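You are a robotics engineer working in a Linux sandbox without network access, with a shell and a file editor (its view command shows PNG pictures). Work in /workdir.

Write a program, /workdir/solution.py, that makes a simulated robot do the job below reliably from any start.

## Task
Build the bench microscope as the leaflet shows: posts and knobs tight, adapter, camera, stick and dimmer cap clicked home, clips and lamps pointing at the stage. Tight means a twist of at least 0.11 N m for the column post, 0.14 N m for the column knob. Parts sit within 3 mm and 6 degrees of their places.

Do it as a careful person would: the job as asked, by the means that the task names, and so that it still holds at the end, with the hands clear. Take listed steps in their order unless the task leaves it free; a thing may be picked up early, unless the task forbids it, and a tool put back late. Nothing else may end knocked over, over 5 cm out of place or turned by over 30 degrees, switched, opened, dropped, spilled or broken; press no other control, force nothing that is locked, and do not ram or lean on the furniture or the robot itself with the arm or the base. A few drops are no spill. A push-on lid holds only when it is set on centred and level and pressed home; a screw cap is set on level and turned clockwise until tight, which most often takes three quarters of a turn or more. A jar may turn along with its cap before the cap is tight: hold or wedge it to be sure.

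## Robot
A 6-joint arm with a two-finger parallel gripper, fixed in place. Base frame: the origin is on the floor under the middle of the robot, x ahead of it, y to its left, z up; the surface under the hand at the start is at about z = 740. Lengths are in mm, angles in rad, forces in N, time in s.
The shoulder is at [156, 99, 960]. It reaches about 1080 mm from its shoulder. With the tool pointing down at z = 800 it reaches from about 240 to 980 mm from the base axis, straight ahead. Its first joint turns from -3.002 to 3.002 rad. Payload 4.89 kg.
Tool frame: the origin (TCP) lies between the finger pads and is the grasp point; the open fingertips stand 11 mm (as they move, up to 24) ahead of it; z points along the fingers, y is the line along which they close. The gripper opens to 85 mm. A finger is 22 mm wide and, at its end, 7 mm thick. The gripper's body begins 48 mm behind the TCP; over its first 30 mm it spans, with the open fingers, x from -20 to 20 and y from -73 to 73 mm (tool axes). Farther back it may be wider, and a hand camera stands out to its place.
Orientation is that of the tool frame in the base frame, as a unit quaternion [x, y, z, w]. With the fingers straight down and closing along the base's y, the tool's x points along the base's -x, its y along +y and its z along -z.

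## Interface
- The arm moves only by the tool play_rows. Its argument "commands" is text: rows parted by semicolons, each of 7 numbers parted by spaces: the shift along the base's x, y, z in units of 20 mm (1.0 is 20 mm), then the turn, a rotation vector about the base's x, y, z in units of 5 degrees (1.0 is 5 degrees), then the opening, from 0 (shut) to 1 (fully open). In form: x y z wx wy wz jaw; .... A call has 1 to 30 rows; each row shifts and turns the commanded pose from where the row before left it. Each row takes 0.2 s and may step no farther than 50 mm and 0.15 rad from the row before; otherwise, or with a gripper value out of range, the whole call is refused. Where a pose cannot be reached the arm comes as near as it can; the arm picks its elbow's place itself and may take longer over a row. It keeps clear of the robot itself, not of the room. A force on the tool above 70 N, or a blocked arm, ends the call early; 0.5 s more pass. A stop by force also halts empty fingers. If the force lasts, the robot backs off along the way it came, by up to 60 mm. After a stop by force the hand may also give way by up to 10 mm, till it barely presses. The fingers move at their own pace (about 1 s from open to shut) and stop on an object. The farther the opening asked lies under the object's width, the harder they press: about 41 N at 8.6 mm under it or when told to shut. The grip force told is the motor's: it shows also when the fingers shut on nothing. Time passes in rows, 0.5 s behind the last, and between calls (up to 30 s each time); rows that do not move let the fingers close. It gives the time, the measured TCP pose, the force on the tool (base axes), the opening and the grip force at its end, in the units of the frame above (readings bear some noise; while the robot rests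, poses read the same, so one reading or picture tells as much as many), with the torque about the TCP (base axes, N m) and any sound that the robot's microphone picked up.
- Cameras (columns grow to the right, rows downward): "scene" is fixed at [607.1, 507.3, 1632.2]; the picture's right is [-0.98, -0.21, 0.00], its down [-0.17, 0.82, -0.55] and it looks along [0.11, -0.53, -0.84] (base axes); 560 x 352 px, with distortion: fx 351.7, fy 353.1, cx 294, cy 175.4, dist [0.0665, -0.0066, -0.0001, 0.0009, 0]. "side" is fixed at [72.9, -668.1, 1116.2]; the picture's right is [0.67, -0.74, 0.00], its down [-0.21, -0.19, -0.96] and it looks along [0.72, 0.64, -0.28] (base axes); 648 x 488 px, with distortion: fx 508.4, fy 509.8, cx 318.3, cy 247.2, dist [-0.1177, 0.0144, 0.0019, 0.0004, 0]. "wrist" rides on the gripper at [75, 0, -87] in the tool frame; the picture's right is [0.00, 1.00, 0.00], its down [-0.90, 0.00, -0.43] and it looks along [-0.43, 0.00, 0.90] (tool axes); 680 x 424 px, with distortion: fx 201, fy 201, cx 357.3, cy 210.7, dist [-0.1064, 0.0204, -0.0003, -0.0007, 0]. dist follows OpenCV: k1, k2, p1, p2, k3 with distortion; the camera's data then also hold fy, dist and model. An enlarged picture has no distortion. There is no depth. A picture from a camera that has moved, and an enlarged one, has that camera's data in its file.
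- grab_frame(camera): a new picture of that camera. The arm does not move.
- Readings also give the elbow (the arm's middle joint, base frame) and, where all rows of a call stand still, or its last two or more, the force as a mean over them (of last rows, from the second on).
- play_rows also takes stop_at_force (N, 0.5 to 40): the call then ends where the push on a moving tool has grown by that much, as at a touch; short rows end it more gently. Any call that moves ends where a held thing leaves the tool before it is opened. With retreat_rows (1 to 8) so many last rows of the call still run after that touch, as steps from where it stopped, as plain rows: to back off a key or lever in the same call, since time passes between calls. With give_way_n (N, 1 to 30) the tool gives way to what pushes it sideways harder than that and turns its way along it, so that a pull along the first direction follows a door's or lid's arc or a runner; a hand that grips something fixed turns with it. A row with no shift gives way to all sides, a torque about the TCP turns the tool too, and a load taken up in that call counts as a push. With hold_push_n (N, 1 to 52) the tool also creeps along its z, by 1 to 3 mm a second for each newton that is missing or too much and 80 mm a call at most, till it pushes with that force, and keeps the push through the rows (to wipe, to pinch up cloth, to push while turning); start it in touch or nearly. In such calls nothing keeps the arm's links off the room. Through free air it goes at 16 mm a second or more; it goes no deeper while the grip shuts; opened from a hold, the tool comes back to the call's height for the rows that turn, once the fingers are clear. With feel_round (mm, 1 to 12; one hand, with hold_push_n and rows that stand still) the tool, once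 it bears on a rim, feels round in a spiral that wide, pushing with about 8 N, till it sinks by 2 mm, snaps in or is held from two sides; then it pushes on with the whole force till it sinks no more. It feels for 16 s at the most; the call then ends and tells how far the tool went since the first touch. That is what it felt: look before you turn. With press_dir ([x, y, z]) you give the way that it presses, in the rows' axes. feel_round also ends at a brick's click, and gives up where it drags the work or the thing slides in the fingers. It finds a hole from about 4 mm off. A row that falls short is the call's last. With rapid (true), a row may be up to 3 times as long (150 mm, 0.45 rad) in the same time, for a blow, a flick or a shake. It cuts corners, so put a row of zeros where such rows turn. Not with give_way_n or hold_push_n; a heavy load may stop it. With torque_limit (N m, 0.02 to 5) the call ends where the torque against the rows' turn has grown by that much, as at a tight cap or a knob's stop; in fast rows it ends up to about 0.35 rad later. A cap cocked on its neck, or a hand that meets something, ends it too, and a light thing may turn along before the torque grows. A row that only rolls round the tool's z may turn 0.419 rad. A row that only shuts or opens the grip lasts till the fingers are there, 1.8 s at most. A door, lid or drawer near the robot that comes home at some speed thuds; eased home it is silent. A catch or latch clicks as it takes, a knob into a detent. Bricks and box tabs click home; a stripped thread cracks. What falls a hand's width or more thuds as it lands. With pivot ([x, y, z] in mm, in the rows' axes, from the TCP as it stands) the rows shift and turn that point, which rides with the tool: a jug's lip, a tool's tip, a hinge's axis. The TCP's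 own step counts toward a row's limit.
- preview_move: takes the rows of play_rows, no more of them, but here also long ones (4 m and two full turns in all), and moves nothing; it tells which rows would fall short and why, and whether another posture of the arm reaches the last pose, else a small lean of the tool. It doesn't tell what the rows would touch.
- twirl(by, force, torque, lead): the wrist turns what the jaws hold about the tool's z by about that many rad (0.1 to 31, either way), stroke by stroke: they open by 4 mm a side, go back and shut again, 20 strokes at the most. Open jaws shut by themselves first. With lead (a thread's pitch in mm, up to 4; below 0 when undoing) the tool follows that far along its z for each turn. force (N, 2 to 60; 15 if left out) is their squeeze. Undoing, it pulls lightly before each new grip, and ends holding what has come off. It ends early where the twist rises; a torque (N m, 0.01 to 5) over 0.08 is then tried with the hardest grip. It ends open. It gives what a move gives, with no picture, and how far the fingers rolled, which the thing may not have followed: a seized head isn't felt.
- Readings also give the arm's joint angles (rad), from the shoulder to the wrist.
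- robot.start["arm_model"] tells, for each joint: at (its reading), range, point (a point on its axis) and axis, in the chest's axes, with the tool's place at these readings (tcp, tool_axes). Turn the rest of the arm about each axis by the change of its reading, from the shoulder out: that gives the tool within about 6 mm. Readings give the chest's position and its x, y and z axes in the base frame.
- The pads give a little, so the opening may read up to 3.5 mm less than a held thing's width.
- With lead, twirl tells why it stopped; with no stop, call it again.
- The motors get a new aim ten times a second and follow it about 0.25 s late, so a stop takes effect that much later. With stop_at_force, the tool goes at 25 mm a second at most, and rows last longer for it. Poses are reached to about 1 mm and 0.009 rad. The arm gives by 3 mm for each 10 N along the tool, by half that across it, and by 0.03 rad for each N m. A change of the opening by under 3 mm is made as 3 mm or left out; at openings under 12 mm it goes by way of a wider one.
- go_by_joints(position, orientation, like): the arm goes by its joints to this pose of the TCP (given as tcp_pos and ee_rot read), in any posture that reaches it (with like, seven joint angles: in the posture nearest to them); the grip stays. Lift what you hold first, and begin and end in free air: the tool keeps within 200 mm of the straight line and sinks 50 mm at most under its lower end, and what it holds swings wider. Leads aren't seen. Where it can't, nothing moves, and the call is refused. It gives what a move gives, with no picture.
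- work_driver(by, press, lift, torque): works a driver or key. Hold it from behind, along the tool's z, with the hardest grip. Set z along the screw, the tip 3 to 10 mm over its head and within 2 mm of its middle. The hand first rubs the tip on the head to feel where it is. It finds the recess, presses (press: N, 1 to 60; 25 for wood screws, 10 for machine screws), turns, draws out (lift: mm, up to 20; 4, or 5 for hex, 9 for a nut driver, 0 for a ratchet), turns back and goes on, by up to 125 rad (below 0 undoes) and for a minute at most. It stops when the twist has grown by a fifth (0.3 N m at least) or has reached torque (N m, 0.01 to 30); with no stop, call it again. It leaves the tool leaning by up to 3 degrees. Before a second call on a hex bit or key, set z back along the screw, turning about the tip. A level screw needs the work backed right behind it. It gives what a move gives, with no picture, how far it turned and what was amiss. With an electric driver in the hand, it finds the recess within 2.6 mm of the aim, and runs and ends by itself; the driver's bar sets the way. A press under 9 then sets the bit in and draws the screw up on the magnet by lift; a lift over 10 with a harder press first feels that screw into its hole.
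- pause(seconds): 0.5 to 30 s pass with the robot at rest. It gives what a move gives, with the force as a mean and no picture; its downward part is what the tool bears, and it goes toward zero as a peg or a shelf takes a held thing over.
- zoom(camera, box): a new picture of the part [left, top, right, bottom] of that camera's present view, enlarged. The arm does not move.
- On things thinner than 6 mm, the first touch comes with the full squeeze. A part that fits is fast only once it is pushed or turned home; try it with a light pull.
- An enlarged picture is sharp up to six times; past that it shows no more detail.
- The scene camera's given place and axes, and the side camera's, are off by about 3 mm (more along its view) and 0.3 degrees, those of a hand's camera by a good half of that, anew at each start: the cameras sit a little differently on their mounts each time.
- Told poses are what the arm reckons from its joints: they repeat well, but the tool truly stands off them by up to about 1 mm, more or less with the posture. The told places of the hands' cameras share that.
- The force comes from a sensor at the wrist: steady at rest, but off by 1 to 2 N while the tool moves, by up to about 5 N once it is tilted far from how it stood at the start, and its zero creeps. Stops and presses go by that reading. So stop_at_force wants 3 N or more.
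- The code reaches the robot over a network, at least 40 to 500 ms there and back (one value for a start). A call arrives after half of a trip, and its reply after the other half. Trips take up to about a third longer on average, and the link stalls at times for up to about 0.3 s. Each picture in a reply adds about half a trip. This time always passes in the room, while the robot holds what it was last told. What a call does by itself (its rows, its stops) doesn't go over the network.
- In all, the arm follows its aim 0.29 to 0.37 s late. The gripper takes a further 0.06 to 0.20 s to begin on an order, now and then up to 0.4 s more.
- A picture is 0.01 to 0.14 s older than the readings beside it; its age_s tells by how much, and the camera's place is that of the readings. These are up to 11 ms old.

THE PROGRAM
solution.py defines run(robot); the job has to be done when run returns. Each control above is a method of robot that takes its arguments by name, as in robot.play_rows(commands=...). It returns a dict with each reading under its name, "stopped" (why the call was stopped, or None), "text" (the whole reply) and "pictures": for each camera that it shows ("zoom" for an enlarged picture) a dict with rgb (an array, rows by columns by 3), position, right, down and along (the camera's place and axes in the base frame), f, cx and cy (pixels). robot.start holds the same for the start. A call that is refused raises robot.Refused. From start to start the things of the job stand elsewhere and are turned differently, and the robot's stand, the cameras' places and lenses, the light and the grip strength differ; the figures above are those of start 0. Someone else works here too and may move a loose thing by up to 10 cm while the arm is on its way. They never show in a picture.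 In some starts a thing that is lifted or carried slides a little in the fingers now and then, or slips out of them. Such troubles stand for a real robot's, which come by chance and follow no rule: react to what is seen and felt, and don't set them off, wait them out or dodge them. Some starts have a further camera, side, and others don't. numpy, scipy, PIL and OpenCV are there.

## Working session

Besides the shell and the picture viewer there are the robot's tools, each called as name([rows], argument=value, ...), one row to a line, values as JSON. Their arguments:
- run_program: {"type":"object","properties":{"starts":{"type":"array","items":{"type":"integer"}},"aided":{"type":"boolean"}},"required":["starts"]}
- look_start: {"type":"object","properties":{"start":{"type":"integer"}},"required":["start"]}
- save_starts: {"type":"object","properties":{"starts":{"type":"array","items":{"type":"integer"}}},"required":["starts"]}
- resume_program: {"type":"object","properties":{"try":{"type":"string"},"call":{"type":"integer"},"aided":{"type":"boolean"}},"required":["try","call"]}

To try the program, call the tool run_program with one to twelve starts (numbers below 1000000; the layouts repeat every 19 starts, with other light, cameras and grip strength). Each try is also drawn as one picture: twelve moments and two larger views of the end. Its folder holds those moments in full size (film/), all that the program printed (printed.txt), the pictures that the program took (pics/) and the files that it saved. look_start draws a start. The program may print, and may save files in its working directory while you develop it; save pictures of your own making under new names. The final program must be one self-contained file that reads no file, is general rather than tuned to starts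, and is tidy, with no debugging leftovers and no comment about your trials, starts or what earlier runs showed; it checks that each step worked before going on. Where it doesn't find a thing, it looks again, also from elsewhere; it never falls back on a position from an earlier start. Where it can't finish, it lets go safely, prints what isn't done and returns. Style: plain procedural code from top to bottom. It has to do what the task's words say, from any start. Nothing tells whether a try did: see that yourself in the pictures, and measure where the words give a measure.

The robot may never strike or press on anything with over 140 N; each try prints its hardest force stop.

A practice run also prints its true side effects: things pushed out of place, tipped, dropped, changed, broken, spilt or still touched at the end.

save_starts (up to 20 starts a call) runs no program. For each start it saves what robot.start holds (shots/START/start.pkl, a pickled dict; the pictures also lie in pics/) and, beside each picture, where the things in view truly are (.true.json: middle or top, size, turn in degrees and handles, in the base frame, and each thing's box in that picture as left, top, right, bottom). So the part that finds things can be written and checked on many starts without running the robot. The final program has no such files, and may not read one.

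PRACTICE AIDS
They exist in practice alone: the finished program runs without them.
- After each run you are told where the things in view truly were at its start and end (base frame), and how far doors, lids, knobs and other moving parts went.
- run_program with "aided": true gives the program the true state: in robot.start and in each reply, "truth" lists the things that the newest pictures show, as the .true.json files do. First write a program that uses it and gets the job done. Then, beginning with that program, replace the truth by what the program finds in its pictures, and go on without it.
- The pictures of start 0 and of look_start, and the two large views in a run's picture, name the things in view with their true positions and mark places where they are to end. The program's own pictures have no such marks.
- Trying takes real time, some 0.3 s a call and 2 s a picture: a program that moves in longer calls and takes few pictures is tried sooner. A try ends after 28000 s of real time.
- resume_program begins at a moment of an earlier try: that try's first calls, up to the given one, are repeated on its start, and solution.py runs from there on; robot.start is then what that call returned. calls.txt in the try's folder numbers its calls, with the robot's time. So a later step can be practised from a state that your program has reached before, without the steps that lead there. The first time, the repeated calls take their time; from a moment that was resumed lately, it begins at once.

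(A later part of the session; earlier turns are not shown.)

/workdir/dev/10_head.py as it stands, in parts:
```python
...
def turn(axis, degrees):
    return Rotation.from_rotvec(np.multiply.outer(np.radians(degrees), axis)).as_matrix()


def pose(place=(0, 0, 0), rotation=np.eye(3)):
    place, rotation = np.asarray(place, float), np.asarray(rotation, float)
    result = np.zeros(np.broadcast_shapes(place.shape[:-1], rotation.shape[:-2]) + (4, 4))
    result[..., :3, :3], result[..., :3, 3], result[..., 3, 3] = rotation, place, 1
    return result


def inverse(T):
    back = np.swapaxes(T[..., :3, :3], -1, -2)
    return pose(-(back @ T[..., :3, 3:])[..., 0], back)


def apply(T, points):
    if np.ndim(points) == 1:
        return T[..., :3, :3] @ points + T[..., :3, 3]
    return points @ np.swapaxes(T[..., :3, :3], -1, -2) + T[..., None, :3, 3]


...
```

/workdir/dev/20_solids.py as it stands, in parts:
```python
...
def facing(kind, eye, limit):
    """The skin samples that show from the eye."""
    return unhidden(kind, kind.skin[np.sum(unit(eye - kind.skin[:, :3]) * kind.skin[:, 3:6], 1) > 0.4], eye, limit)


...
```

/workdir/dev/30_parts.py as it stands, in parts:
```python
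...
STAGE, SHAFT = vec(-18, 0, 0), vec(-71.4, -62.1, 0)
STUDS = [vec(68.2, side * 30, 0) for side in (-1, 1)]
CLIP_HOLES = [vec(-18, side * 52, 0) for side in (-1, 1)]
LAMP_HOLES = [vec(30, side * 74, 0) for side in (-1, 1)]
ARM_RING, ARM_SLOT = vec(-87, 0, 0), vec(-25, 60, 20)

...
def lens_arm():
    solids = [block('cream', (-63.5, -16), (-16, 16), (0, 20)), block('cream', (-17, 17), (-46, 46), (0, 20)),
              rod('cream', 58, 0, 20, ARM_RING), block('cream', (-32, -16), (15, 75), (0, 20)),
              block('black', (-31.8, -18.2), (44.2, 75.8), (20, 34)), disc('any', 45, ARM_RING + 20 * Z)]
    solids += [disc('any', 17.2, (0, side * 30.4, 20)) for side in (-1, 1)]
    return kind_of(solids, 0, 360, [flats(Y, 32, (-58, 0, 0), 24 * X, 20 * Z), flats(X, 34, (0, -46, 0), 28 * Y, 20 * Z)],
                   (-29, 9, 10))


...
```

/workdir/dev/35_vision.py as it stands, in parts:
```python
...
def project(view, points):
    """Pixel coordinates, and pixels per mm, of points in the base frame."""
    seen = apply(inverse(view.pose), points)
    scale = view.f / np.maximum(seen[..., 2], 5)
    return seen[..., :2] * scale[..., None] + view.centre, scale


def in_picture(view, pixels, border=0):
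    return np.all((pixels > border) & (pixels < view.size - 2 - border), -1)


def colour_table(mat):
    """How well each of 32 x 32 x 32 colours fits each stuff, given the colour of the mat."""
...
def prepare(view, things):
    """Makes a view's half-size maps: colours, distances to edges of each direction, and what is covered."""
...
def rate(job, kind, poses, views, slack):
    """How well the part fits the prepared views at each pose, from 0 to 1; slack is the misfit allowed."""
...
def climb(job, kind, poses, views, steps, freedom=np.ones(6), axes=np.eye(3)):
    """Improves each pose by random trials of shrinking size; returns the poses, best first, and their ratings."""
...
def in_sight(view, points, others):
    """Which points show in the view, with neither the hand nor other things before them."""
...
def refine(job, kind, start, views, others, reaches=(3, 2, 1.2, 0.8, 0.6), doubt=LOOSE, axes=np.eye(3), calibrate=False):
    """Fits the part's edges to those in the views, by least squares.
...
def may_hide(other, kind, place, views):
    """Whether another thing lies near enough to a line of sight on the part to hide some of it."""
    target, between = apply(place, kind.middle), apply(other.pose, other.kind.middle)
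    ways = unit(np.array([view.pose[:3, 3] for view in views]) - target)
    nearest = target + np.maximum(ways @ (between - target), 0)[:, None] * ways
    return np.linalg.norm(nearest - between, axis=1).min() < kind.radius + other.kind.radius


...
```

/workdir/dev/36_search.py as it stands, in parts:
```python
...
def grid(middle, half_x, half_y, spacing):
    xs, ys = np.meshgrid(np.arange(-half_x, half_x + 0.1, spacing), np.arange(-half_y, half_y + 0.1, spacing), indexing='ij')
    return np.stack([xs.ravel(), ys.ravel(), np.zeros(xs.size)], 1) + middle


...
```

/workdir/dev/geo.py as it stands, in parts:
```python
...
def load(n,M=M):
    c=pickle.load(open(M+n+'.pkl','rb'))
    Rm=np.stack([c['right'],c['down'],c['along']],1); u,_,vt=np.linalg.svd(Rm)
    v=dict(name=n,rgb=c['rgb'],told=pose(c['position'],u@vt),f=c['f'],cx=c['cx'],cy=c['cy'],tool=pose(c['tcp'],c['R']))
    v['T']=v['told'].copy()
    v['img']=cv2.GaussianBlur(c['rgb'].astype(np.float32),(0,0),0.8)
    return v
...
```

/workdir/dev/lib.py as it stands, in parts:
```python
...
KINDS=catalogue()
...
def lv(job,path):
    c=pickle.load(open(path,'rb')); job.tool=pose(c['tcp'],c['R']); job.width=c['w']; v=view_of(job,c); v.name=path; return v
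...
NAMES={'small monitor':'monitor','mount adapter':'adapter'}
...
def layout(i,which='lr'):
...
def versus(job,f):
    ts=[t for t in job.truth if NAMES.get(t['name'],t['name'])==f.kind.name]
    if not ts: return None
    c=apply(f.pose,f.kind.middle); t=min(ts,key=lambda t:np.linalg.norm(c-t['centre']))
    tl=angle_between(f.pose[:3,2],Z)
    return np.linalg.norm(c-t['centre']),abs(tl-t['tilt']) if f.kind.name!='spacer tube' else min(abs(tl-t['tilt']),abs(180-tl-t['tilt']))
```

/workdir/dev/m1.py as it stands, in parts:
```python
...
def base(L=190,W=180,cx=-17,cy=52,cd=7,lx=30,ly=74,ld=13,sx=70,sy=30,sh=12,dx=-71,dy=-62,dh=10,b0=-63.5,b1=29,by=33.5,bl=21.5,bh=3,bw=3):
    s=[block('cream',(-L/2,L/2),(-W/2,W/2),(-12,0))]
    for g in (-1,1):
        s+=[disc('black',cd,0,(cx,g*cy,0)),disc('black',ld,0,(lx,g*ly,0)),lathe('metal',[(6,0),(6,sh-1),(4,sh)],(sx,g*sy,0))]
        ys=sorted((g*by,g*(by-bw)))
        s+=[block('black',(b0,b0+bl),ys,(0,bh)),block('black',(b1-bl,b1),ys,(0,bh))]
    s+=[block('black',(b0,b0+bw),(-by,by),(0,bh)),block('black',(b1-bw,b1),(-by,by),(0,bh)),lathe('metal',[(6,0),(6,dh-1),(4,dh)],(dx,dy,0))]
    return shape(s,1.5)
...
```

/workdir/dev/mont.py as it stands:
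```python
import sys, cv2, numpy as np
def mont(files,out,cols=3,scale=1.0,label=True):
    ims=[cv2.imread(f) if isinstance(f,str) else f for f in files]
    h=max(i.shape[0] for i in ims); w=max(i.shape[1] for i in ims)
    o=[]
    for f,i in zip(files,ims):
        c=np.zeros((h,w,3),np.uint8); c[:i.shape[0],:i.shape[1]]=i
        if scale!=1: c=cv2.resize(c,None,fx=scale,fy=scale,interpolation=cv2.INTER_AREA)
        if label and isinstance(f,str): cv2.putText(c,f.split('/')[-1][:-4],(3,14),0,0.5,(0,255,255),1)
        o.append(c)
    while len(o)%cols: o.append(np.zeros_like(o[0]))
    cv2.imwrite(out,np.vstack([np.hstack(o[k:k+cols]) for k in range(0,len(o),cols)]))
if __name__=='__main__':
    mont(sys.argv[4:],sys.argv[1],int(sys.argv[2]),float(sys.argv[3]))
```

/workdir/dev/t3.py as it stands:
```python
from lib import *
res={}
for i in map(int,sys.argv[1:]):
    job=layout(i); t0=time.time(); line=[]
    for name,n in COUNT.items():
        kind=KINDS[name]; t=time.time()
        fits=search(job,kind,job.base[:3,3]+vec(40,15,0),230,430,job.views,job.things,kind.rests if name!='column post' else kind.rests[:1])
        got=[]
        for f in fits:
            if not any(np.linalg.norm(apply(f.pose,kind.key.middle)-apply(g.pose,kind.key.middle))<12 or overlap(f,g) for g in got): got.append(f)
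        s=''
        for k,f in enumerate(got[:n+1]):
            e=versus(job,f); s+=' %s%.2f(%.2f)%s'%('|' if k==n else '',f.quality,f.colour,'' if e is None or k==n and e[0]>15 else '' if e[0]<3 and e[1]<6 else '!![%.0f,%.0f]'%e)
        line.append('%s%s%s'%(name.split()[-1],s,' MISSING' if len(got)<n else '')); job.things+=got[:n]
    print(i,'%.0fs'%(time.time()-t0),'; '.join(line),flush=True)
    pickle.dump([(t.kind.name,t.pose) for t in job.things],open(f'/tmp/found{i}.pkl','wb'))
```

View /tmp/m.png

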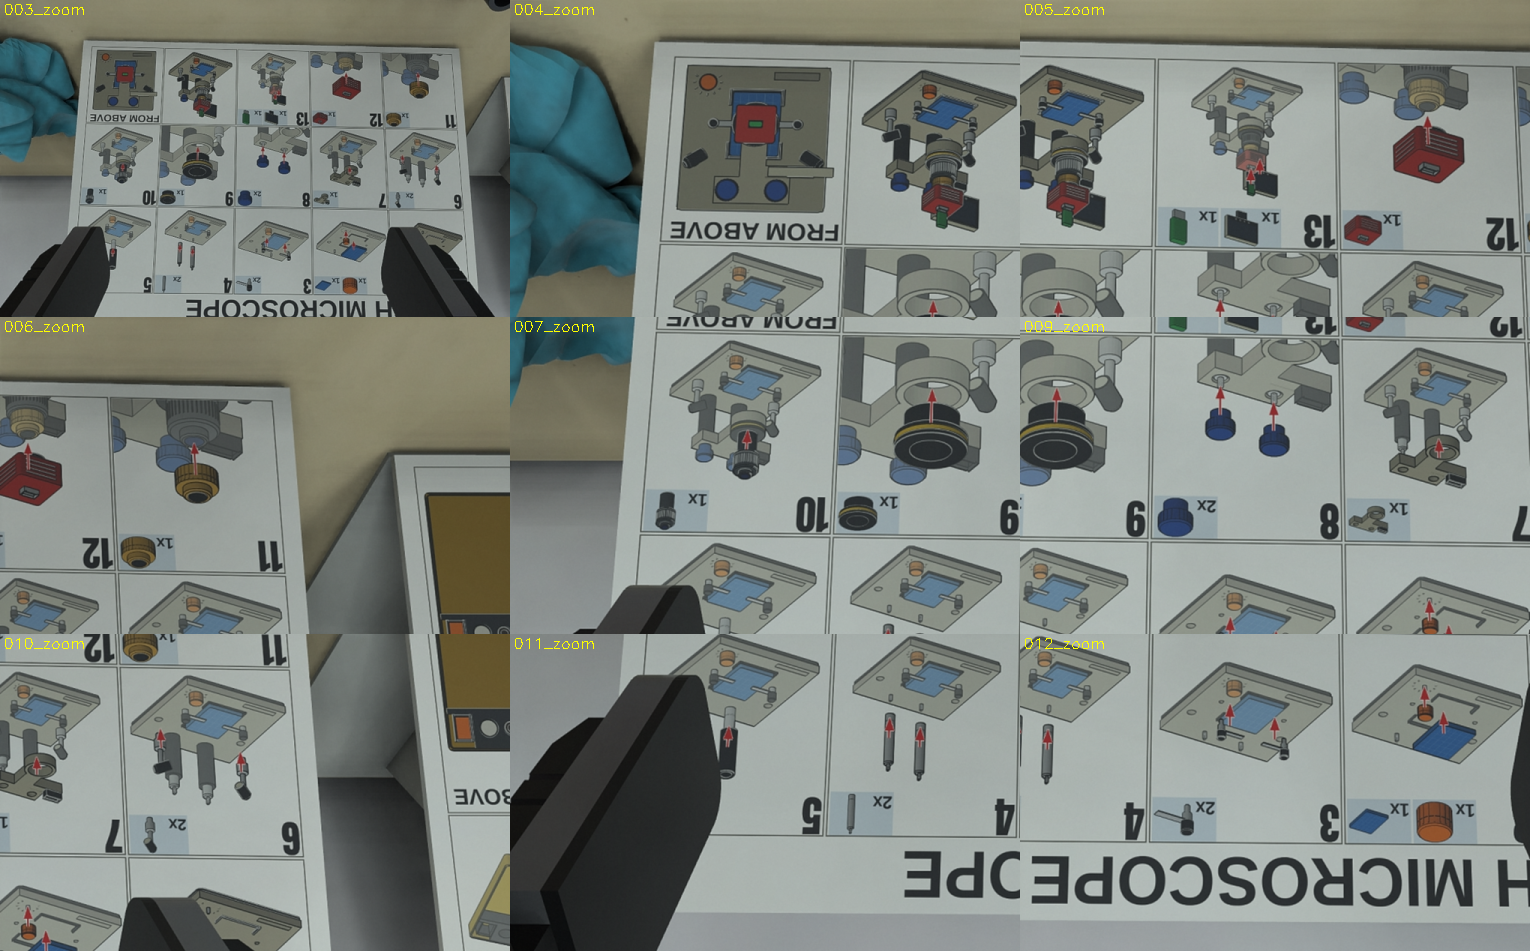

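```bash
cd /workdir/dev; export OMP_NUM_THREADS=1 OPENBLAS_NUM_THREADS=1
python - <<'E'
s=open('30_parts.py').read()
s=s.replace("vec(68.2, side * 30, 0)","vec(68, side * 30, 0)")
s=s.replace("vec(-87, 0, 0), vec(-25, 60, 20)","vec(-86, 0, 0), vec(-25, 60, 20)").replace("side * 30.4, 20","side * 30, 20").replace("(-63.5, -16)","(-62.5, -16)")
open('30_parts.py','w').write(s)
E
cat ortho.py; (python t3.py 0 1 2 3 4 5 6 7 8 9 > /tmp/a.txt &  python t3.py 10 11 12 13 14 15 16 17 18 > /tmp/b.txt; wait); cat /tmp/a.txt /tmp/b.txt
```

```text
from geo import *
import mont
def ortho(i):
    B,th,_=pickle.load(open(f'../data/{i}/truth.pkl','rb'))
    xs,ys=np.meshgrid(np.arange(-200,300,1.25),np.arange(-440,480,1.25),indexing='ij')
    P=np.stack([xs,ys,0*xs-18],-1).reshape(-1,3)+B
    best=np.full(len(P),1e9); out=np.zeros((len(P),3),np.uint8)
    for k in range(8):
        for c in 'slr':
            v=load(f'{c}{k}',f'../data/{i}/'); uv=project(v,P); q=apply(inverse(v['T']),P)
            ok=(uv[:,0]>0)&(uv[:,0]<v['rgb'].shape[1]-1)&(uv[:,1]>0)&(uv[:,1]<v['rgb'].shape[0]-1)&(q[:,1]/q[:,2]<0.12)
            d=np.linalg.norm((P-v['T'][:3,3])[:,:2],axis=1)-(c!='s'); ok&=d<best
            best[ok]=d[ok]; out[ok]=v['rgb'][uv[ok,1].round().astype(int),uv[ok,0].round().astype(int),::-1]
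    im=out.reshape(xs.shape+(3,)); cv2.putText(im,str(i),(5,25),0,1,(0,0,255),2); return im
ims=[ortho(i) for i in range(19)]
for k in range(0,19,6): mont.mont(ims[k:k+6],'/tmp/o%d.png'%(k//6),2)
0 15s arm 0.67(0.86); plate 0.46(0.78)!![28,1]; camera 0.48(0.74); monitor 0.26(0.65)!![16,7] |0.21(0.51); light 0.64(0.84); lens 0.47(0.50) |0.22(0.52); tube 0.61(0.70) 0.51(0.45); adapter 0.68(0.71)!![7,179]; cap 0.80(0.95); knob 0.77(0.90) 0.75(0.90); stick 0.56(0.93); rack 0.69(0.96) |0.46(0.87); rack 0.71(0.95); lamp 0.57(0.80) 0.48(0.89); post 0.59(0.89) 0.55(0.90) |0.42(0.97); clip 0.61(0.89)!![5,3] 0.58(0.93)
1 15s arm 0.68(0.86); plate 0.49(0.93)!![4,6]; camera 0.36(0.73); monitor 0.62(0.89); light 0.64(0.80); lens 0.49(0.55); tube 0.76(0.80) 0.58(0.60); adapter 0.67(0.79); cap 0.79(0.93); knob 0.78(0.90) 0.74(0.93); stick 0.54(0.89) |0.23(0.46); rack 0.70(0.93) |0.34(0.88); rack 0.21(0.74) |0.15(0.84); lamp 0.65(0.87) 0.61(0.87); post 0.52(0.97)!![268,2] 0.38(0.99)!![316,2] |0.34(0.98); clip 0.47(0.87)!![4,1] MISSING
2 16s arm 0.72(0.88); plate 0.47(0.78)!![29,1]; camera 0.50(0.67); monitor 0.62(0.88); light 0.64(0.75); lens 0.56(0.64) |0.14(0.60); tube 0.70(0.78) 0.69(0.68); adapter 0.72(0.84); cap 0.75(0.89); knob 0.82(0.89) 0.80(0.92); stick 0.58(0.91) |0.33(0.62); rack 0.72(0.93) |0.42(0.83); rack 0.61(0.88) |0.20(0.75); lamp 0.67(0.86) 0.57(0.78); post 0.64(0.87) 0.60(0.87) |0.45(0.99); clip 0.59(0.82)!![3,4] MISSING
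3 16s arm 0.64(0.86); plate 0.42(0.77)!![28,0]; camera 0.44(0.68); monitor 0.35(0.59)!![522,8] |0.33(0.76); light 0.56(0.81); lens 0.40(0.54) |0.16(0.66); tube 0.67(0.75) 0.64(0.79) |0.17(0.70); adapter 0.65(0.70)!![7,179]; cap 0.66(0.76) |0.55(0.72); knob 0.68(0.88) 0.67(0.89); stick 0.56(0.93) |0.32(0.64); rack 0.57(0.86) |0.40(0.83); rack 0.61(0.90) |0.50(0.81); lamp 0.60(0.91) 0.46(0.75); post 0.59(0.92) 0.53(0.91) |0.33(0.90); clip 0.34(0.87)!![510,74] 0.28(0.91)!![506,78]
4 17s arm 0.67(0.87); plate 0.45(0.77)!![29,0]; camera 0.47(0.67); monitor 0.61(0.87); light 0.60(0.71); lens 0.38(0.58) |0.19(0.44); tube 0.60(0.66) 0.50(0.77)!![3,6] |0.21(0.66); adapter 0.68(0.84); cap 0.78(0.88); knob 0.75(0.90) 0.75(0.86); stick 0.48(0.83) |0.20(0.47); rack 0.69(0.95) |0.30(0.88); rack 0.73(0.97); lamp 0.64(0.81) 0.60(0.81) |0.18(0.51); post 0.57(0.89) 0.55(0.90) |0.19(0.75); clip 0.57(0.87) 0.55(0.83)
5 16s arm 0.59(0.86); plate 0.38(0.78)!![27,0]; camera 0.29(0.53); monitor 0.56(0.88); light 0.22(0.59)!![11,51] |0.16(0.61); lens 0.44(0.64); tube 0.57(0.77) 0.39(0.50) |0.28(0.58); adapter 0.60(0.86); cap 0.75(0.89); knob 0.59(0.91) 0.57(0.91); stick 0.52(0.91) |0.23(0.68); rack 0.43(0.82) |0.43(0.85); rack 0.60(0.88) |0.41(0.79); lamp 0.49(0.77) 0.48(0.80); post 0.50(0.88) 0.43(0.88) |0.33(0.97); clip 0.72(0.87) MISSING
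6 16s arm 0.69(0.84); plate 0.71(0.95); camera 0.31(0.52) |0.26(0.46); monitor 0.63(0.85); light 0.41(0.69)!![10,1] |0.13(0.62); lens 0.59(0.70) |0.16(0.51); tube 0.63(0.67) 0.53(0.44) |0.28(0.58); adapter 0.72(0.83); cap 0.75(0.88); knob 0.79(0.90) MISSING; stick 0.63(0.88) |0.29(0.63); rack 0.67(0.91) |0.41(0.84); rack 0.70(0.89); lamp 0.65(0.86) 0.23(0.68)!![451,8] |0.18(0.82); post 0.63(0.88) 0.54(0.93)!![268,3] |0.39(0.96); clip 0.63(0.90) MISSING
7 15s arm 0.68(0.84); plate 0.53(0.92) |0.46(0.77); camera 0.31(0.39); monitor 0.61(0.86); light 0.59(0.65); lens 0.54(0.63) |0.20(0.61); tube 0.62(0.72) 0.61(0.69); adapter 0.71(0.85); cap 0.74(0.88); knob 0.79(0.91) MISSING; stick 0.61(0.89) |0.27(0.69); rack 0.58(0.83) |0.45(0.76); rack 0.71(0.92); lamp 0.62(0.82) 0.22(0.53)!![571,6] |0.18(0.71); post 0.65(0.89) 0.41(0.97)!![312,2] |0.40(0.94); clip 0.58(0.84)!![4,2] 0.53(0.86)
8 15s arm 0.64(0.84); plate 0.48(0.90)!![8,11] |0.42(0.77); camera 0.36(0.60); monitor 0.56(0.88); light 0.50(0.62); lens 0.50(0.63); tube 0.57(0.68) MISSING; adapter 0.49(0.56); cap 0.71(0.88); knob 0.70(0.89) 0.69(0.91); stick 0.58(0.92) |0.24(0.56); rack 0.60(0.86) |0.29(0.80); rack 0.15(0.73) |0.14(0.70); lamp 0.56(0.87)!![3,2] 0.19(0.56)!![555,5] |0.19(0.64); post 0.54(0.88) 0.39(0.97)!![338,11] |0.34(0.96); clip 0.74(0.87) 0.39(0.84)!![4,3]
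9 14s arm 0.67(0.87); plate 0.42(0.77)!![28,1]; camera 0.49(0.75); monitor 0.44(0.85)!![5,3] |0.27(0.49); light 0.58(0.72); lens 0.54(0.67); tube 0.64(0.72) 0.64(0.65); adapter 0.68(0.70)!![6,179]; cap 0.63(0.71) |0.50(0.64); knob 0.72(0.90) MISSING; stick 0.56(0.88) |0.29(0.66); rack 0.70(0.90) |0.43(0.85); rack 0.23(0.84) |0.22(0.87); lamp 0.60(0.83) MISSING; post 0.60(0.89) 0.55(0.88) |0.43(0.91); clip 0.86(0.93) MISSING
10 15s arm 0.64(0.86); plate 0.67(0.95); camera 0.50(0.76); monitor 0.48(0.86)!![275,5] |0.33(0.79)!![7,9]; light 0.58(0.79); lens 0.52(0.68); tube 0.70(0.80) 0.66(0.76); adapter 0.66(0.70)!![6,178]; cap 0.70(0.91); knob 0.63(0.88)!![2,9] 0.62(0.82); stick 0.55(0.87); rack 0.63(0.94) |0.39(0.85); rack 0.69(0.93); lamp 0.55(0.83) MISSING; post 0.59(0.93) 0.54(0.92) |0.34(0.99); clip 0.52(0.89) 0.34(0.77)!![511,146]
11 16s arm 0.69(0.86); plate 0.50(0.90)!![8,11] |0.45(0.77); camera 0.43(0.63); monitor 0.41(0.85)!![7,3] |0.13(0.75); light 0.62(0.78); lens 0.60(0.76) |0.20(0.52); tube 0.56(0.73)!![3,5] 0.47(0.37) |0.19(0.56); adapter 0.66(0.76); cap 0.72(0.84) |0.61(0.77); knob 0.78(0.88) 0.76(0.85); stick 0.45(0.83) |0.24(0.50); rack 0.67(0.92); rack 0.71(0.90) |0.15(0.77); lamp 0.61(0.83) 0.49(0.84)!![5,2] |0.17(0.81); post 0.62(0.91) 0.57(0.90) |0.38(0.95); clip 0.55(0.77) 0.54(0.89)
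12 15s arm 0.64(0.87); plate 0.46(0.94)!![5,7] |0.40(0.77); camera 0.36(0.56); monitor 0.58(0.87) |0.29(0.59); light 0.48(0.62); lens 0.45(0.56); tube 0.60(0.69) 0.56(0.62) |0.18(0.48); adapter 0.65(0.87); cap 0.75(0.89); knob 0.66(0.85) 0.64(0.92); stick 0.52(0.87); rack 0.60(0.91); rack 0.56(0.81); lamp 0.57(0.84) 0.49(0.77); post 0.52(0.91) 0.51(0.90) |0.43(0.97); clip 0.51(0.85) MISSING
13 15s arm 0.62(0.86); plate 0.40(0.77)!![29,1]; camera 0.51(0.78); monitor 0.57(0.87); light 0.38(0.63)!![7,3] |0.15(0.55); lens 0.50(0.71); tube 0.66(0.74) 0.54(0.64); adapter 0.46(0.55); cap 0.70(0.85); knob 0.62(0.85) 0.61(0.92); stick 0.50(0.87) |0.18(0.44); rack 0.65(0.93); rack 0.66(0.95); lamp 0.59(0.89) 0.56(0.84); post 0.52(0.92) 0.51(0.93) |0.46(0.99); clip 0.33(0.86)!![614,90] 0.32(0.91)!![675,17] |0.29(0.89)
14 16s arm 0.69(0.88); plate 0.53(0.89)!![3,7] |0.46(0.80); camera 0.47(0.69); monitor 0.45(0.82)!![3,2]; light 0.63(0.83); lens 0.54(0.63) |0.17(0.59)!![13,165]; tube 0.70(0.76) 0.53(0.55); adapter 0.58(0.75); cap 0.81(0.92); knob 0.76(0.87) 0.68(0.88); stick 0.57(0.92) |0.24(0.61); rack 0.65(0.94) |0.41(0.86); rack 0.71(0.93); lamp 0.62(0.84) 0.56(0.85); post 0.61(0.89) 0.58(0.89) |0.37(0.99); clip 0.59(0.88)!![2,6] 0.53(0.88)
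15 16s arm 0.62(0.86); plate 0.53(0.93) |0.42(0.79); camera 0.46(0.67); monitor 0.43(0.87); light 0.45(0.61) |0.18(0.44); lens 0.47(0.60) |0.22(0.48); tube 0.56(0.74) 0.55(0.64); adapter 0.64(0.70)!![6,179]; cap 0.75(0.89); knob 0.70(0.88) 0.59(0.91); stick 0.59(0.91); rack 0.66(0.94) |0.39(0.87); rack 0.67(0.91) |0.38(0.81); lamp 0.57(0.88) 0.53(0.82); post 0.56(0.89) 0.53(0.91) |0.42(0.99); clip 0.55(0.84) 0.51(0.84)!![5,10]
16 17s arm 0.71(0.87); plate 0.51(0.93)!![4,5] |0.46(0.78); camera 0.49(0.73); monitor 0.63(0.88); light 0.62(0.73); lens 0.52(0.62); tube 0.65(0.77) 0.64(0.60); adapter 0.71(0.71)!![6,179]; cap 0.78(0.90); knob 0.76(0.93) 0.71(0.91); stick 0.60(0.92); rack 0.61(0.84) |0.47(0.75); rack 0.45(0.78) |0.42(0.85); lamp 0.63(0.84) MISSING; post 0.58(0.89) 0.57(0.89) |0.43(0.96); clip 0.86(0.88) MISSING
17 16s arm 0.49(0.86); plate 0.46(0.90)!![6,10] |0.40(0.85); camera 0.57(0.91); monitor 0.27(0.67)!![508,4] |0.24(0.62); light 0.45(0.72); lens 0.51(0.68); tube 0.61(0.77) 0.47(0.64) |0.32(0.73); adapter 0.51(0.87); cap 0.76(0.93); knob 0.71(0.83) 0.56(0.76); stick 0.60(0.89) |0.29(0.62); rack 0.63(0.94); rack 0.25(0.72) |0.22(0.84); lamp 0.42(0.75) 0.19(0.58)!![599,3] |0.14(0.79); post 0.52(0.91) 0.44(0.99)!![336,13] |0.38(0.99); clip 0.53(0.95)!![2,12] MISSING
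18 15s arm 0.65(0.85); plate 0.43(0.77)!![29,1]; camera 0.44(0.66); monitor 0.35(0.83)!![11,4] |0.15(0.53); light 0.55(0.63) |0.16(0.59); lens 0.50(0.64); tube 0.66(0.75) 0.56(0.60) |0.22(0.68); adapter 0.67(0.83); cap 0.80(0.92); knob 0.76(0.86) 0.66(0.84); stick 0.54(0.87) |0.31(0.61); rack 0.61(0.89) |0.41(0.80); rack 0.61(0.86) |0.43(0.77); lamp 0.59(0.82) 0.57(0.86) |0.19(0.58); post 0.54(0.90) 0.54(0.91) |0.42(0.99); clip 0.53(0.90)!![2,9] MISSING
```

```bash
cd /workdir; python dev/mont.py /tmp/m.png 4 0.6 runs/004_start0/my/{plate_0,cam_0,monitor_0,cliphold_0,lamphold_0,lens_0,stick_0,post_0,clipA_0,tube_0,ring_0,arm_0}.png && echo ok
```

```text
ok
```

View /tmp/m.png

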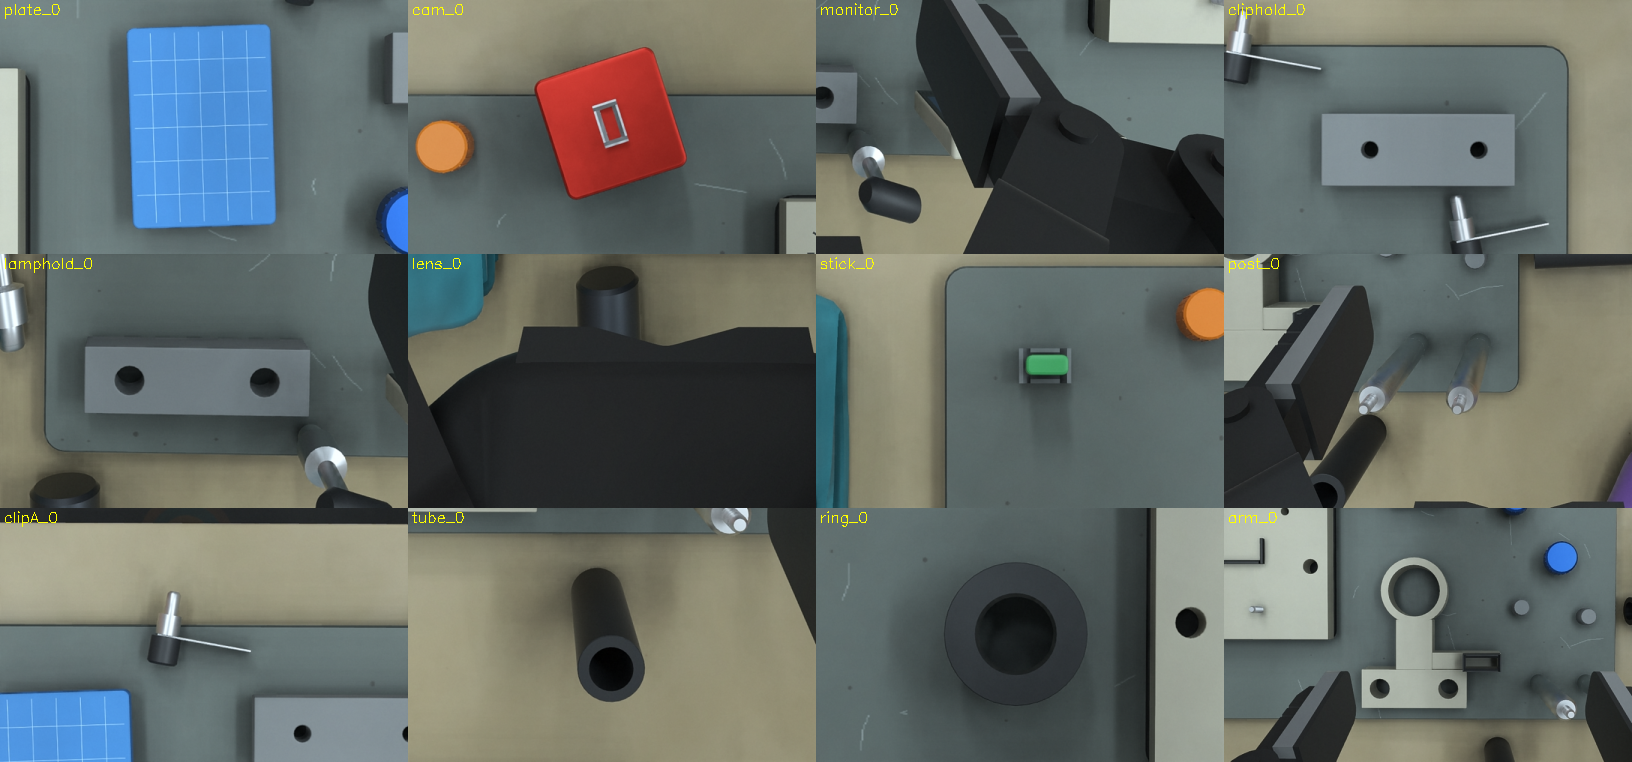

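```bash
cd /workdir/dev; export OMP_NUM_THREADS=1 OPENBLAS_NUM_THREADS=1
cat > gt.py <<'E'
from lib import *
for i in map(int,sys.argv[1:]):
    job=layout(i); job.views+= [lv(job,f'../data/{i}/s{k}.pkl') for k in range(8)]
    old=pickle.load(open(f'/tmp/found{i}.pkl','rb')); out=[]; bad=[]
    things=job.things+[Record(kind=KINDS[n],pose=T) for n,T in old if n in('camera','stick','dimmer cap','lamp rack','clip rack')]
    for t in sorted(job.truth,key=lambda t:-np.prod(t['size'])):
        n=NAMES.get(t['name'],t['name']); kind=KINDS[n]; c=vec(*t['centre'])
        tl=np.radians(t['tilt']); R=[]
        for az in range(0,360,15 if 2<t['tilt']<178 else 360):
            for sp in range(0,max(1,kind.period),15):
                R.append(turn(Z,az)@turn(Y,t['tilt'])@turn(Z,sp))
        R=np.array(R); P=pose(c-R@kind.middle,R)
        vs=[v for v in job.views if in_picture(v,project(v,c)[0],-20)]
        for v in vs: prepare(v,[])
        P=P[np.argsort(-rate(job,kind,P,vs,2))[:8]]
        P,_=climb(job,kind,P,vs,(1.5,1,0.7))
        fs=[refine(job,kind,p,vs,things,(1.5,1.2,0.8,0.6),vec(1.5,1.5,1.5,8,8,8)) for p in P[:4]] if vs else []
        if not fs: bad.append((n,'unseen')); continue
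        f=max(fs,key=lambda f:f.quality); e=versus(job,f); things.append(f)
        if e[0]>2.5 or e[1]>4 or f.quality<0.4: bad.append((n,'%.1f %.0f q%.2f sh%.1f'%(*e,f.quality,f.shown),(c-job.base[:3,3]).round().tolist(),t['tilt']))
    pickle.dump([(t.kind.name,t.pose) for t in things],open(f'../data/{i}/gt.pkl','wb')); print(i,bad,flush=True)
E
(python gt.py 0 1 2 3 4 5 6 7 8 9 > /tmp/a.txt &  python gt.py 10 11 12 13 14 15 16 17 18 > /tmp/b.txt; wait); cat /tmp/a.txt /tmp/b.txt
```

```text
0 []
1 [('stage clip', '2.2 6 q0.56 sh5.4', [-133.0, 315.0, -12.0], 111)]
2 []
3 [('zoom lens', '1.2 0 q0.40 sh8.9', [199.0, -158.0, 16.0], 0), ('stage clip', '2.1 8 q0.50 sh6.5', [-139.0, 273.0, -14.0], 90)]
4 [('stage clip', '2.0 6 q0.53 sh5.8', [-137.0, 296.0, -12.0], 120)]
5 [('ring light', '1.3 0 q0.29 sh12.0', [187.0, -190.0, -7.0], 13), ('stage clip', '2.0 4 q0.41 sh2.5', [-136.0, 243.0, -14.0], 90)]
6 [('spacer tube', '2.4 5 q0.61 sh5.4', [-129.0, 308.0, 19.0], 0)]
7 []
8 [('side lamp', '3.2 2 q0.58 sh12.0', [77.0, -276.0, 18.0], 0), ('stage clip', '2.3 8 q0.48 sh5.5', [-132.0, 314.0, -10.0], 107)]
9 [('column knob', '1.0 5 q0.72 sh13.1', [-0.0, 259.0, -6.0], 0)]
10 [('side lamp', '2.8 1 q0.49 sh8.8', [174.0, -363.0, -11.0], 97)]
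11 [('stage clip', '2.2 9 q0.57 sh12.8', [-84.0, 234.0, -13.0], 90)]
12 []
13 []
14 [('stage clip', '2.5 1 q0.53 sh12.7', [-56.0, 276.0, -13.0], 90)]
15 [('ring light', '0.4 1 q0.37 sh12.0', [203.0, -254.0, -11.0], 0), ('stage clip', '3.1 1 q0.48 sh8.5', [-133.0, 148.0, -14.0], 90)]
16 []
17 [('column knob', '1.6 4 q0.67 sh12.7', [-12.0, 283.0, -7.0], 0), ('stage clip', '2.5 12 q0.54 sh12.6', [-62.0, 266.0, -14.0], 90)]
18 [('stage clip', '1.3 5 q0.54 sh6.0', [-135.0, 293.0, -14.0], 90)]
```

```bash
cd /workdir/dev; export OMP_NUM_THREADS=1 OPENBLAS_NUM_THREADS=1
cat >> lib.py <<'E'
def gt(i): return [Record(kind=KINDS[n],pose=T) for n,T in pickle.load(open(f'/workdir/data/{i}/gt.pkl','rb'))]
E
cat > cs.py <<'E'
from lib import *
import collections
S=collections.defaultdict(list)
for i in range(19):
    job=layout(i); th=gt(i)
    for t in th:
        for v in job.views:
            sk=facing(t.kind,apply(inverse(t.pose),v.pose[:3,3]),40)
            if not in_picture(v,project(v,t.pose[:3,3])[0]): continue
            oth=[o for o in th if o is not t and may_hide(o,t.kind,t.pose,[v])]
            sk=sk[in_sight(v,apply(t.pose,sk[:,:3]),oth)]
            c,r=np.round(project(v,apply(t.pose,sk[:,:3]))[0]).astype(int).T
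            for s,p in zip(sk[:,6].astype(int),v.image[r,c]): S[STUFFS[s],t.kind.name].append((*p,*job.mat,i))
    for nm,P in (('mat',grid(job.base[:3,3]+vec(15,0,-18),145,340,12)),('table',np.vstack([grid(job.base[:3,3]+vec(200,0,-26),20,300,8),grid(job.base[:3,3]+vec(-160,0,-26),12,300,8)]))):
        for v in job.views:
            uv=project(v,P[in_sight(v,P,th)])[0].astype(int)
            for p in v.image[uv[:,1],uv[:,0]]: S[nm,nm].append((*p,*job.mat,i))
    print(i,job.mat,end='; ')
pickle.dump({k:np.array(v) for k,v in S.items()},open('cs.pkl','wb'))
E
python cs.py; cat > cs2.py <<'E'
from lib import *
S=pickle.load(open('cs.pkl','rb')); tabs={}
print()
for k in sorted(S):
    if k[0]=='any': continue
    a=S[k]; ok=a[:,:3].max(1)<250; q=(a[ok,:3]+2)/a[ok,3:6]; pc=lambda x:np.percentile(x,(5,25,50,75,95)).round(2)
    f=[]
    for i in np.unique(a[:,6]):
        b=a[a[:,6]==i]
        if i not in tabs: tabs[i]=colour_table(b[0,3:6])
        f.append(tabs[i][STUFFS.index(k[0]),(b[:,:3].astype(int)>>3)@np.array([1024,32,1])].mean())
    print(*k,'r',pc(q[:,0]/q[:,1]),'b',pc(q[:,2]/q[:,1]),'L',pc(q[:,1]),'fit %.2f min %.2f'%(np.mean(f),min(f)))
E
python cs2.py
```

```text
0 [107. 114. 108.]; 1 [104. 117. 114.]; 2 [101. 112. 112.]; 3 [107. 118. 113.]; 4 [ 98. 109. 106.]; 5 [ 94. 104. 104.]; 6 [ 96. 103.  97.]; 7 [ 98. 113. 114.]; 8 [ 96. 114. 118.]; 9 [110. 122. 121.]; 10 [109. 120. 115.]; 11 [ 99. 101.  92.]; 12 [ 98. 110. 112.]; 13 [115. 126. 122.]; 14 [ 94. 101.  98.]; 15 [101. 115. 115.]; 16 [103. 117. 118.]; 17 [180. 200. 197.]; 18 [115. 127. 125.]; 
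black base r [1.04 1.06 1.07 1.09 1.11] b [0.86 0.95 0.99 1.02 1.05] L [0.32 0.42 0.5  0.65 1.13] fit 0.55 min 0.45
black camera r [1.09 1.77 2.32 2.7  4.87] b [0.75 0.92 0.95 0.98 1.01] L [0.21 0.29 0.34 0.4  0.73] fit 0.53 min 0.03
black clip rack r [0.97 1.   1.02 1.04 1.07] b [0.99 1.01 1.04 1.06 1.1 ] L [0.18 0.26 0.33 0.88 1.14] fit 0.59 min 0.06
black lamp rack r [1.01 1.03 1.04 1.05 1.06] b [1.01 1.04 1.04 1.05 1.07] L [0.43 0.56 0.7  0.84 1.01] fit 0.76 min 0.50
black lens arm r [1.   1.04 1.06 1.08 1.11] b [0.91 0.95 0.98 1.03 1.06] L [0.18 0.29 0.37 0.51 0.81] fit 0.66 min 0.47
black monitor r [0.98 1.02 1.03 1.04 1.07] b [1.02 1.04 1.05 1.06 1.09] L [0.2  0.31 0.54 0.66 0.77] fit 0.80 min 0.67
black ring light r [0.97 1.03 1.05 1.07 1.16] b [0.74 1.01 1.05 1.06 1.09] L [0.15 0.26 0.52 0.64 0.78] fit 0.72 min 0.55
black side lamp r [1.02 1.04 1.05 1.07 1.12] b [0.92 1.03 1.05 1.06 1.08] L [0.32 0.42 0.51 0.62 0.79] fit 0.76 min 0.56
black spacer tube r [1.   1.04 1.07 1.1  1.16] b [0.89 0.97 1.02 1.05 1.07] L [0.23 0.28 0.33 0.53 0.8 ] fit 0.68 min 0.53
black stage clip r [1.01 1.04 1.05 1.07 1.12] b [0.94 1.04 1.05 1.06 1.09] L [0.29 0.45 0.56 0.68 0.83] fit 0.77 min 0.27
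black zoom lens r [0.94 1.   1.02 1.04 1.1 ] b [0.99 1.03 1.08 1.1  1.13] L [0.23 0.29 0.47 0.66 0.92] fit 0.64 min 0.51
blue column knob r [0.43 0.52 0.54 0.59 0.83] b [1.42 1.8  1.91 1.96 2.06] L [0.28 0.58 0.83 0.99 1.19] fit 0.88 min 0.78
cream base r [1.09 1.09 1.1  1.11 1.11] b [0.93 0.93 0.94 0.95 0.96] L [1.23 1.68 1.77 1.87 1.98] fit 0.98 min 0.97
cream lens arm r [1.07 1.09 1.1  1.11 1.12] b [0.91 0.93 0.94 0.94 0.96] L [0.66 1.28 1.68 1.79 1.93] fit 0.88 min 0.85
cream monitor r [1.08 1.09 1.1  1.1  1.11] b [0.9  0.94 0.95 0.95 0.96] L [1.02 1.44 1.78 1.9  2.02] fit 0.98 min 0.96
gold adapter r [1.17 1.3  1.35 1.41 1.6 ] b [0.29 0.39 0.45 0.53 0.69] L [0.53 0.77 1.06 1.35 1.84] fit 0.80 min 0.53
gold ring light r [1.15 1.24 1.26 1.27 1.29] b [0.3  0.36 0.39 0.43 0.54] L [0.68 0.88 1.03 1.15 1.31] fit 0.93 min 0.81
green stick r [0.43 0.48 0.53 0.57 0.76] b [0.58 0.62 0.65 0.68 0.82] L [0.6  0.95 1.34 1.5  1.67] fit 0.90 min 0.83
grey clip rack r [1.   1.03 1.05 1.05 1.07] b [1.   1.03 1.04 1.05 1.06] L [0.54 1.   1.3  1.4  1.53] fit 0.89 min 0.74
grey lamp rack r [1.02 1.04 1.04 1.05 1.06] b [1.02 1.04 1.04 1.05 1.06] L [0.55 1.02 1.17 1.25 1.34] fit 0.93 min 0.85
mat mat r [0.99 1.   1.01 1.02 1.03] b [0.98 0.99 1.   1.01 1.02] L [0.66 0.91 1.02 1.1  1.2 ] fit 0.94 min 0.88
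metal base r [1.08 1.09 1.1  1.1  1.11] b [1.   1.01 1.01 1.02 1.02] L [1.51 1.56 1.59 1.85 2.05] fit 0.90 min 0.82
metal column post r [0.99 1.02 1.08 1.11 1.17] b [0.89 0.97 1.   1.03 1.06] L [0.61 0.74 0.85 1.06 1.65] fit 0.90 min 0.88
metal monitor r [0.99 1.01 1.03 1.05 1.07] b [1.02 1.04 1.04 1.06 1.08] L [0.65 0.75 0.83 0.9  1.  ] fit 0.94 min 0.86
metal side lamp r [0.98 1.01 1.06 1.09 1.16] b [0.86 0.98 1.01 1.03 1.05] L [0.53 0.67 0.78 1.02 1.69] fit 0.93 min 0.88
metal stage clip r [1.   1.06 1.08 1.1  1.14] b [0.93 1.01 1.03 1.04 1.06] L [0.62 0.95 1.34 1.75 2.09] fit 0.93 min 0.86
metal stick r [0.96 1.02 1.03 1.04 1.06] b [1.01 1.03 1.04 1.05 1.06] L [0.36 0.54 0.63 0.87 1.06] fit 0.86 min 0.56
orange dimmer cap r [1.65 1.76 1.81 1.86 2.03] b [0.36 0.46 0.5  0.54 0.63] L [0.54 1.01 1.24 1.33 1.45] fit 0.88 min 0.71
red camera r [1.86 3.1  3.7  3.95 4.35] b [0.8  0.86 0.88 0.9  0.97] L [0.19 0.34 0.51 0.63 0.75] fit 0.70 min 0.48
screen monitor r [0.76 0.8  0.86 1.   1.07] b [0.96 1.03 1.24 1.31 1.36] L [0.27 0.38 0.42 0.47 1.01] fit 0.70 min 0.59
sky stage plate r [0.6  0.62 0.63 0.65 0.72] b [1.39 1.45 1.48 1.5  1.53] L [0.73 1.27 1.37 1.44 1.54] fit 0.95 min 0.94
table table r [1.16 1.17 1.18 1.18 1.19] b [0.82 0.83 0.83 0.84 0.87] L [1.08 1.29 1.38 1.46 1.58] fit 1.00 min 0.99
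```

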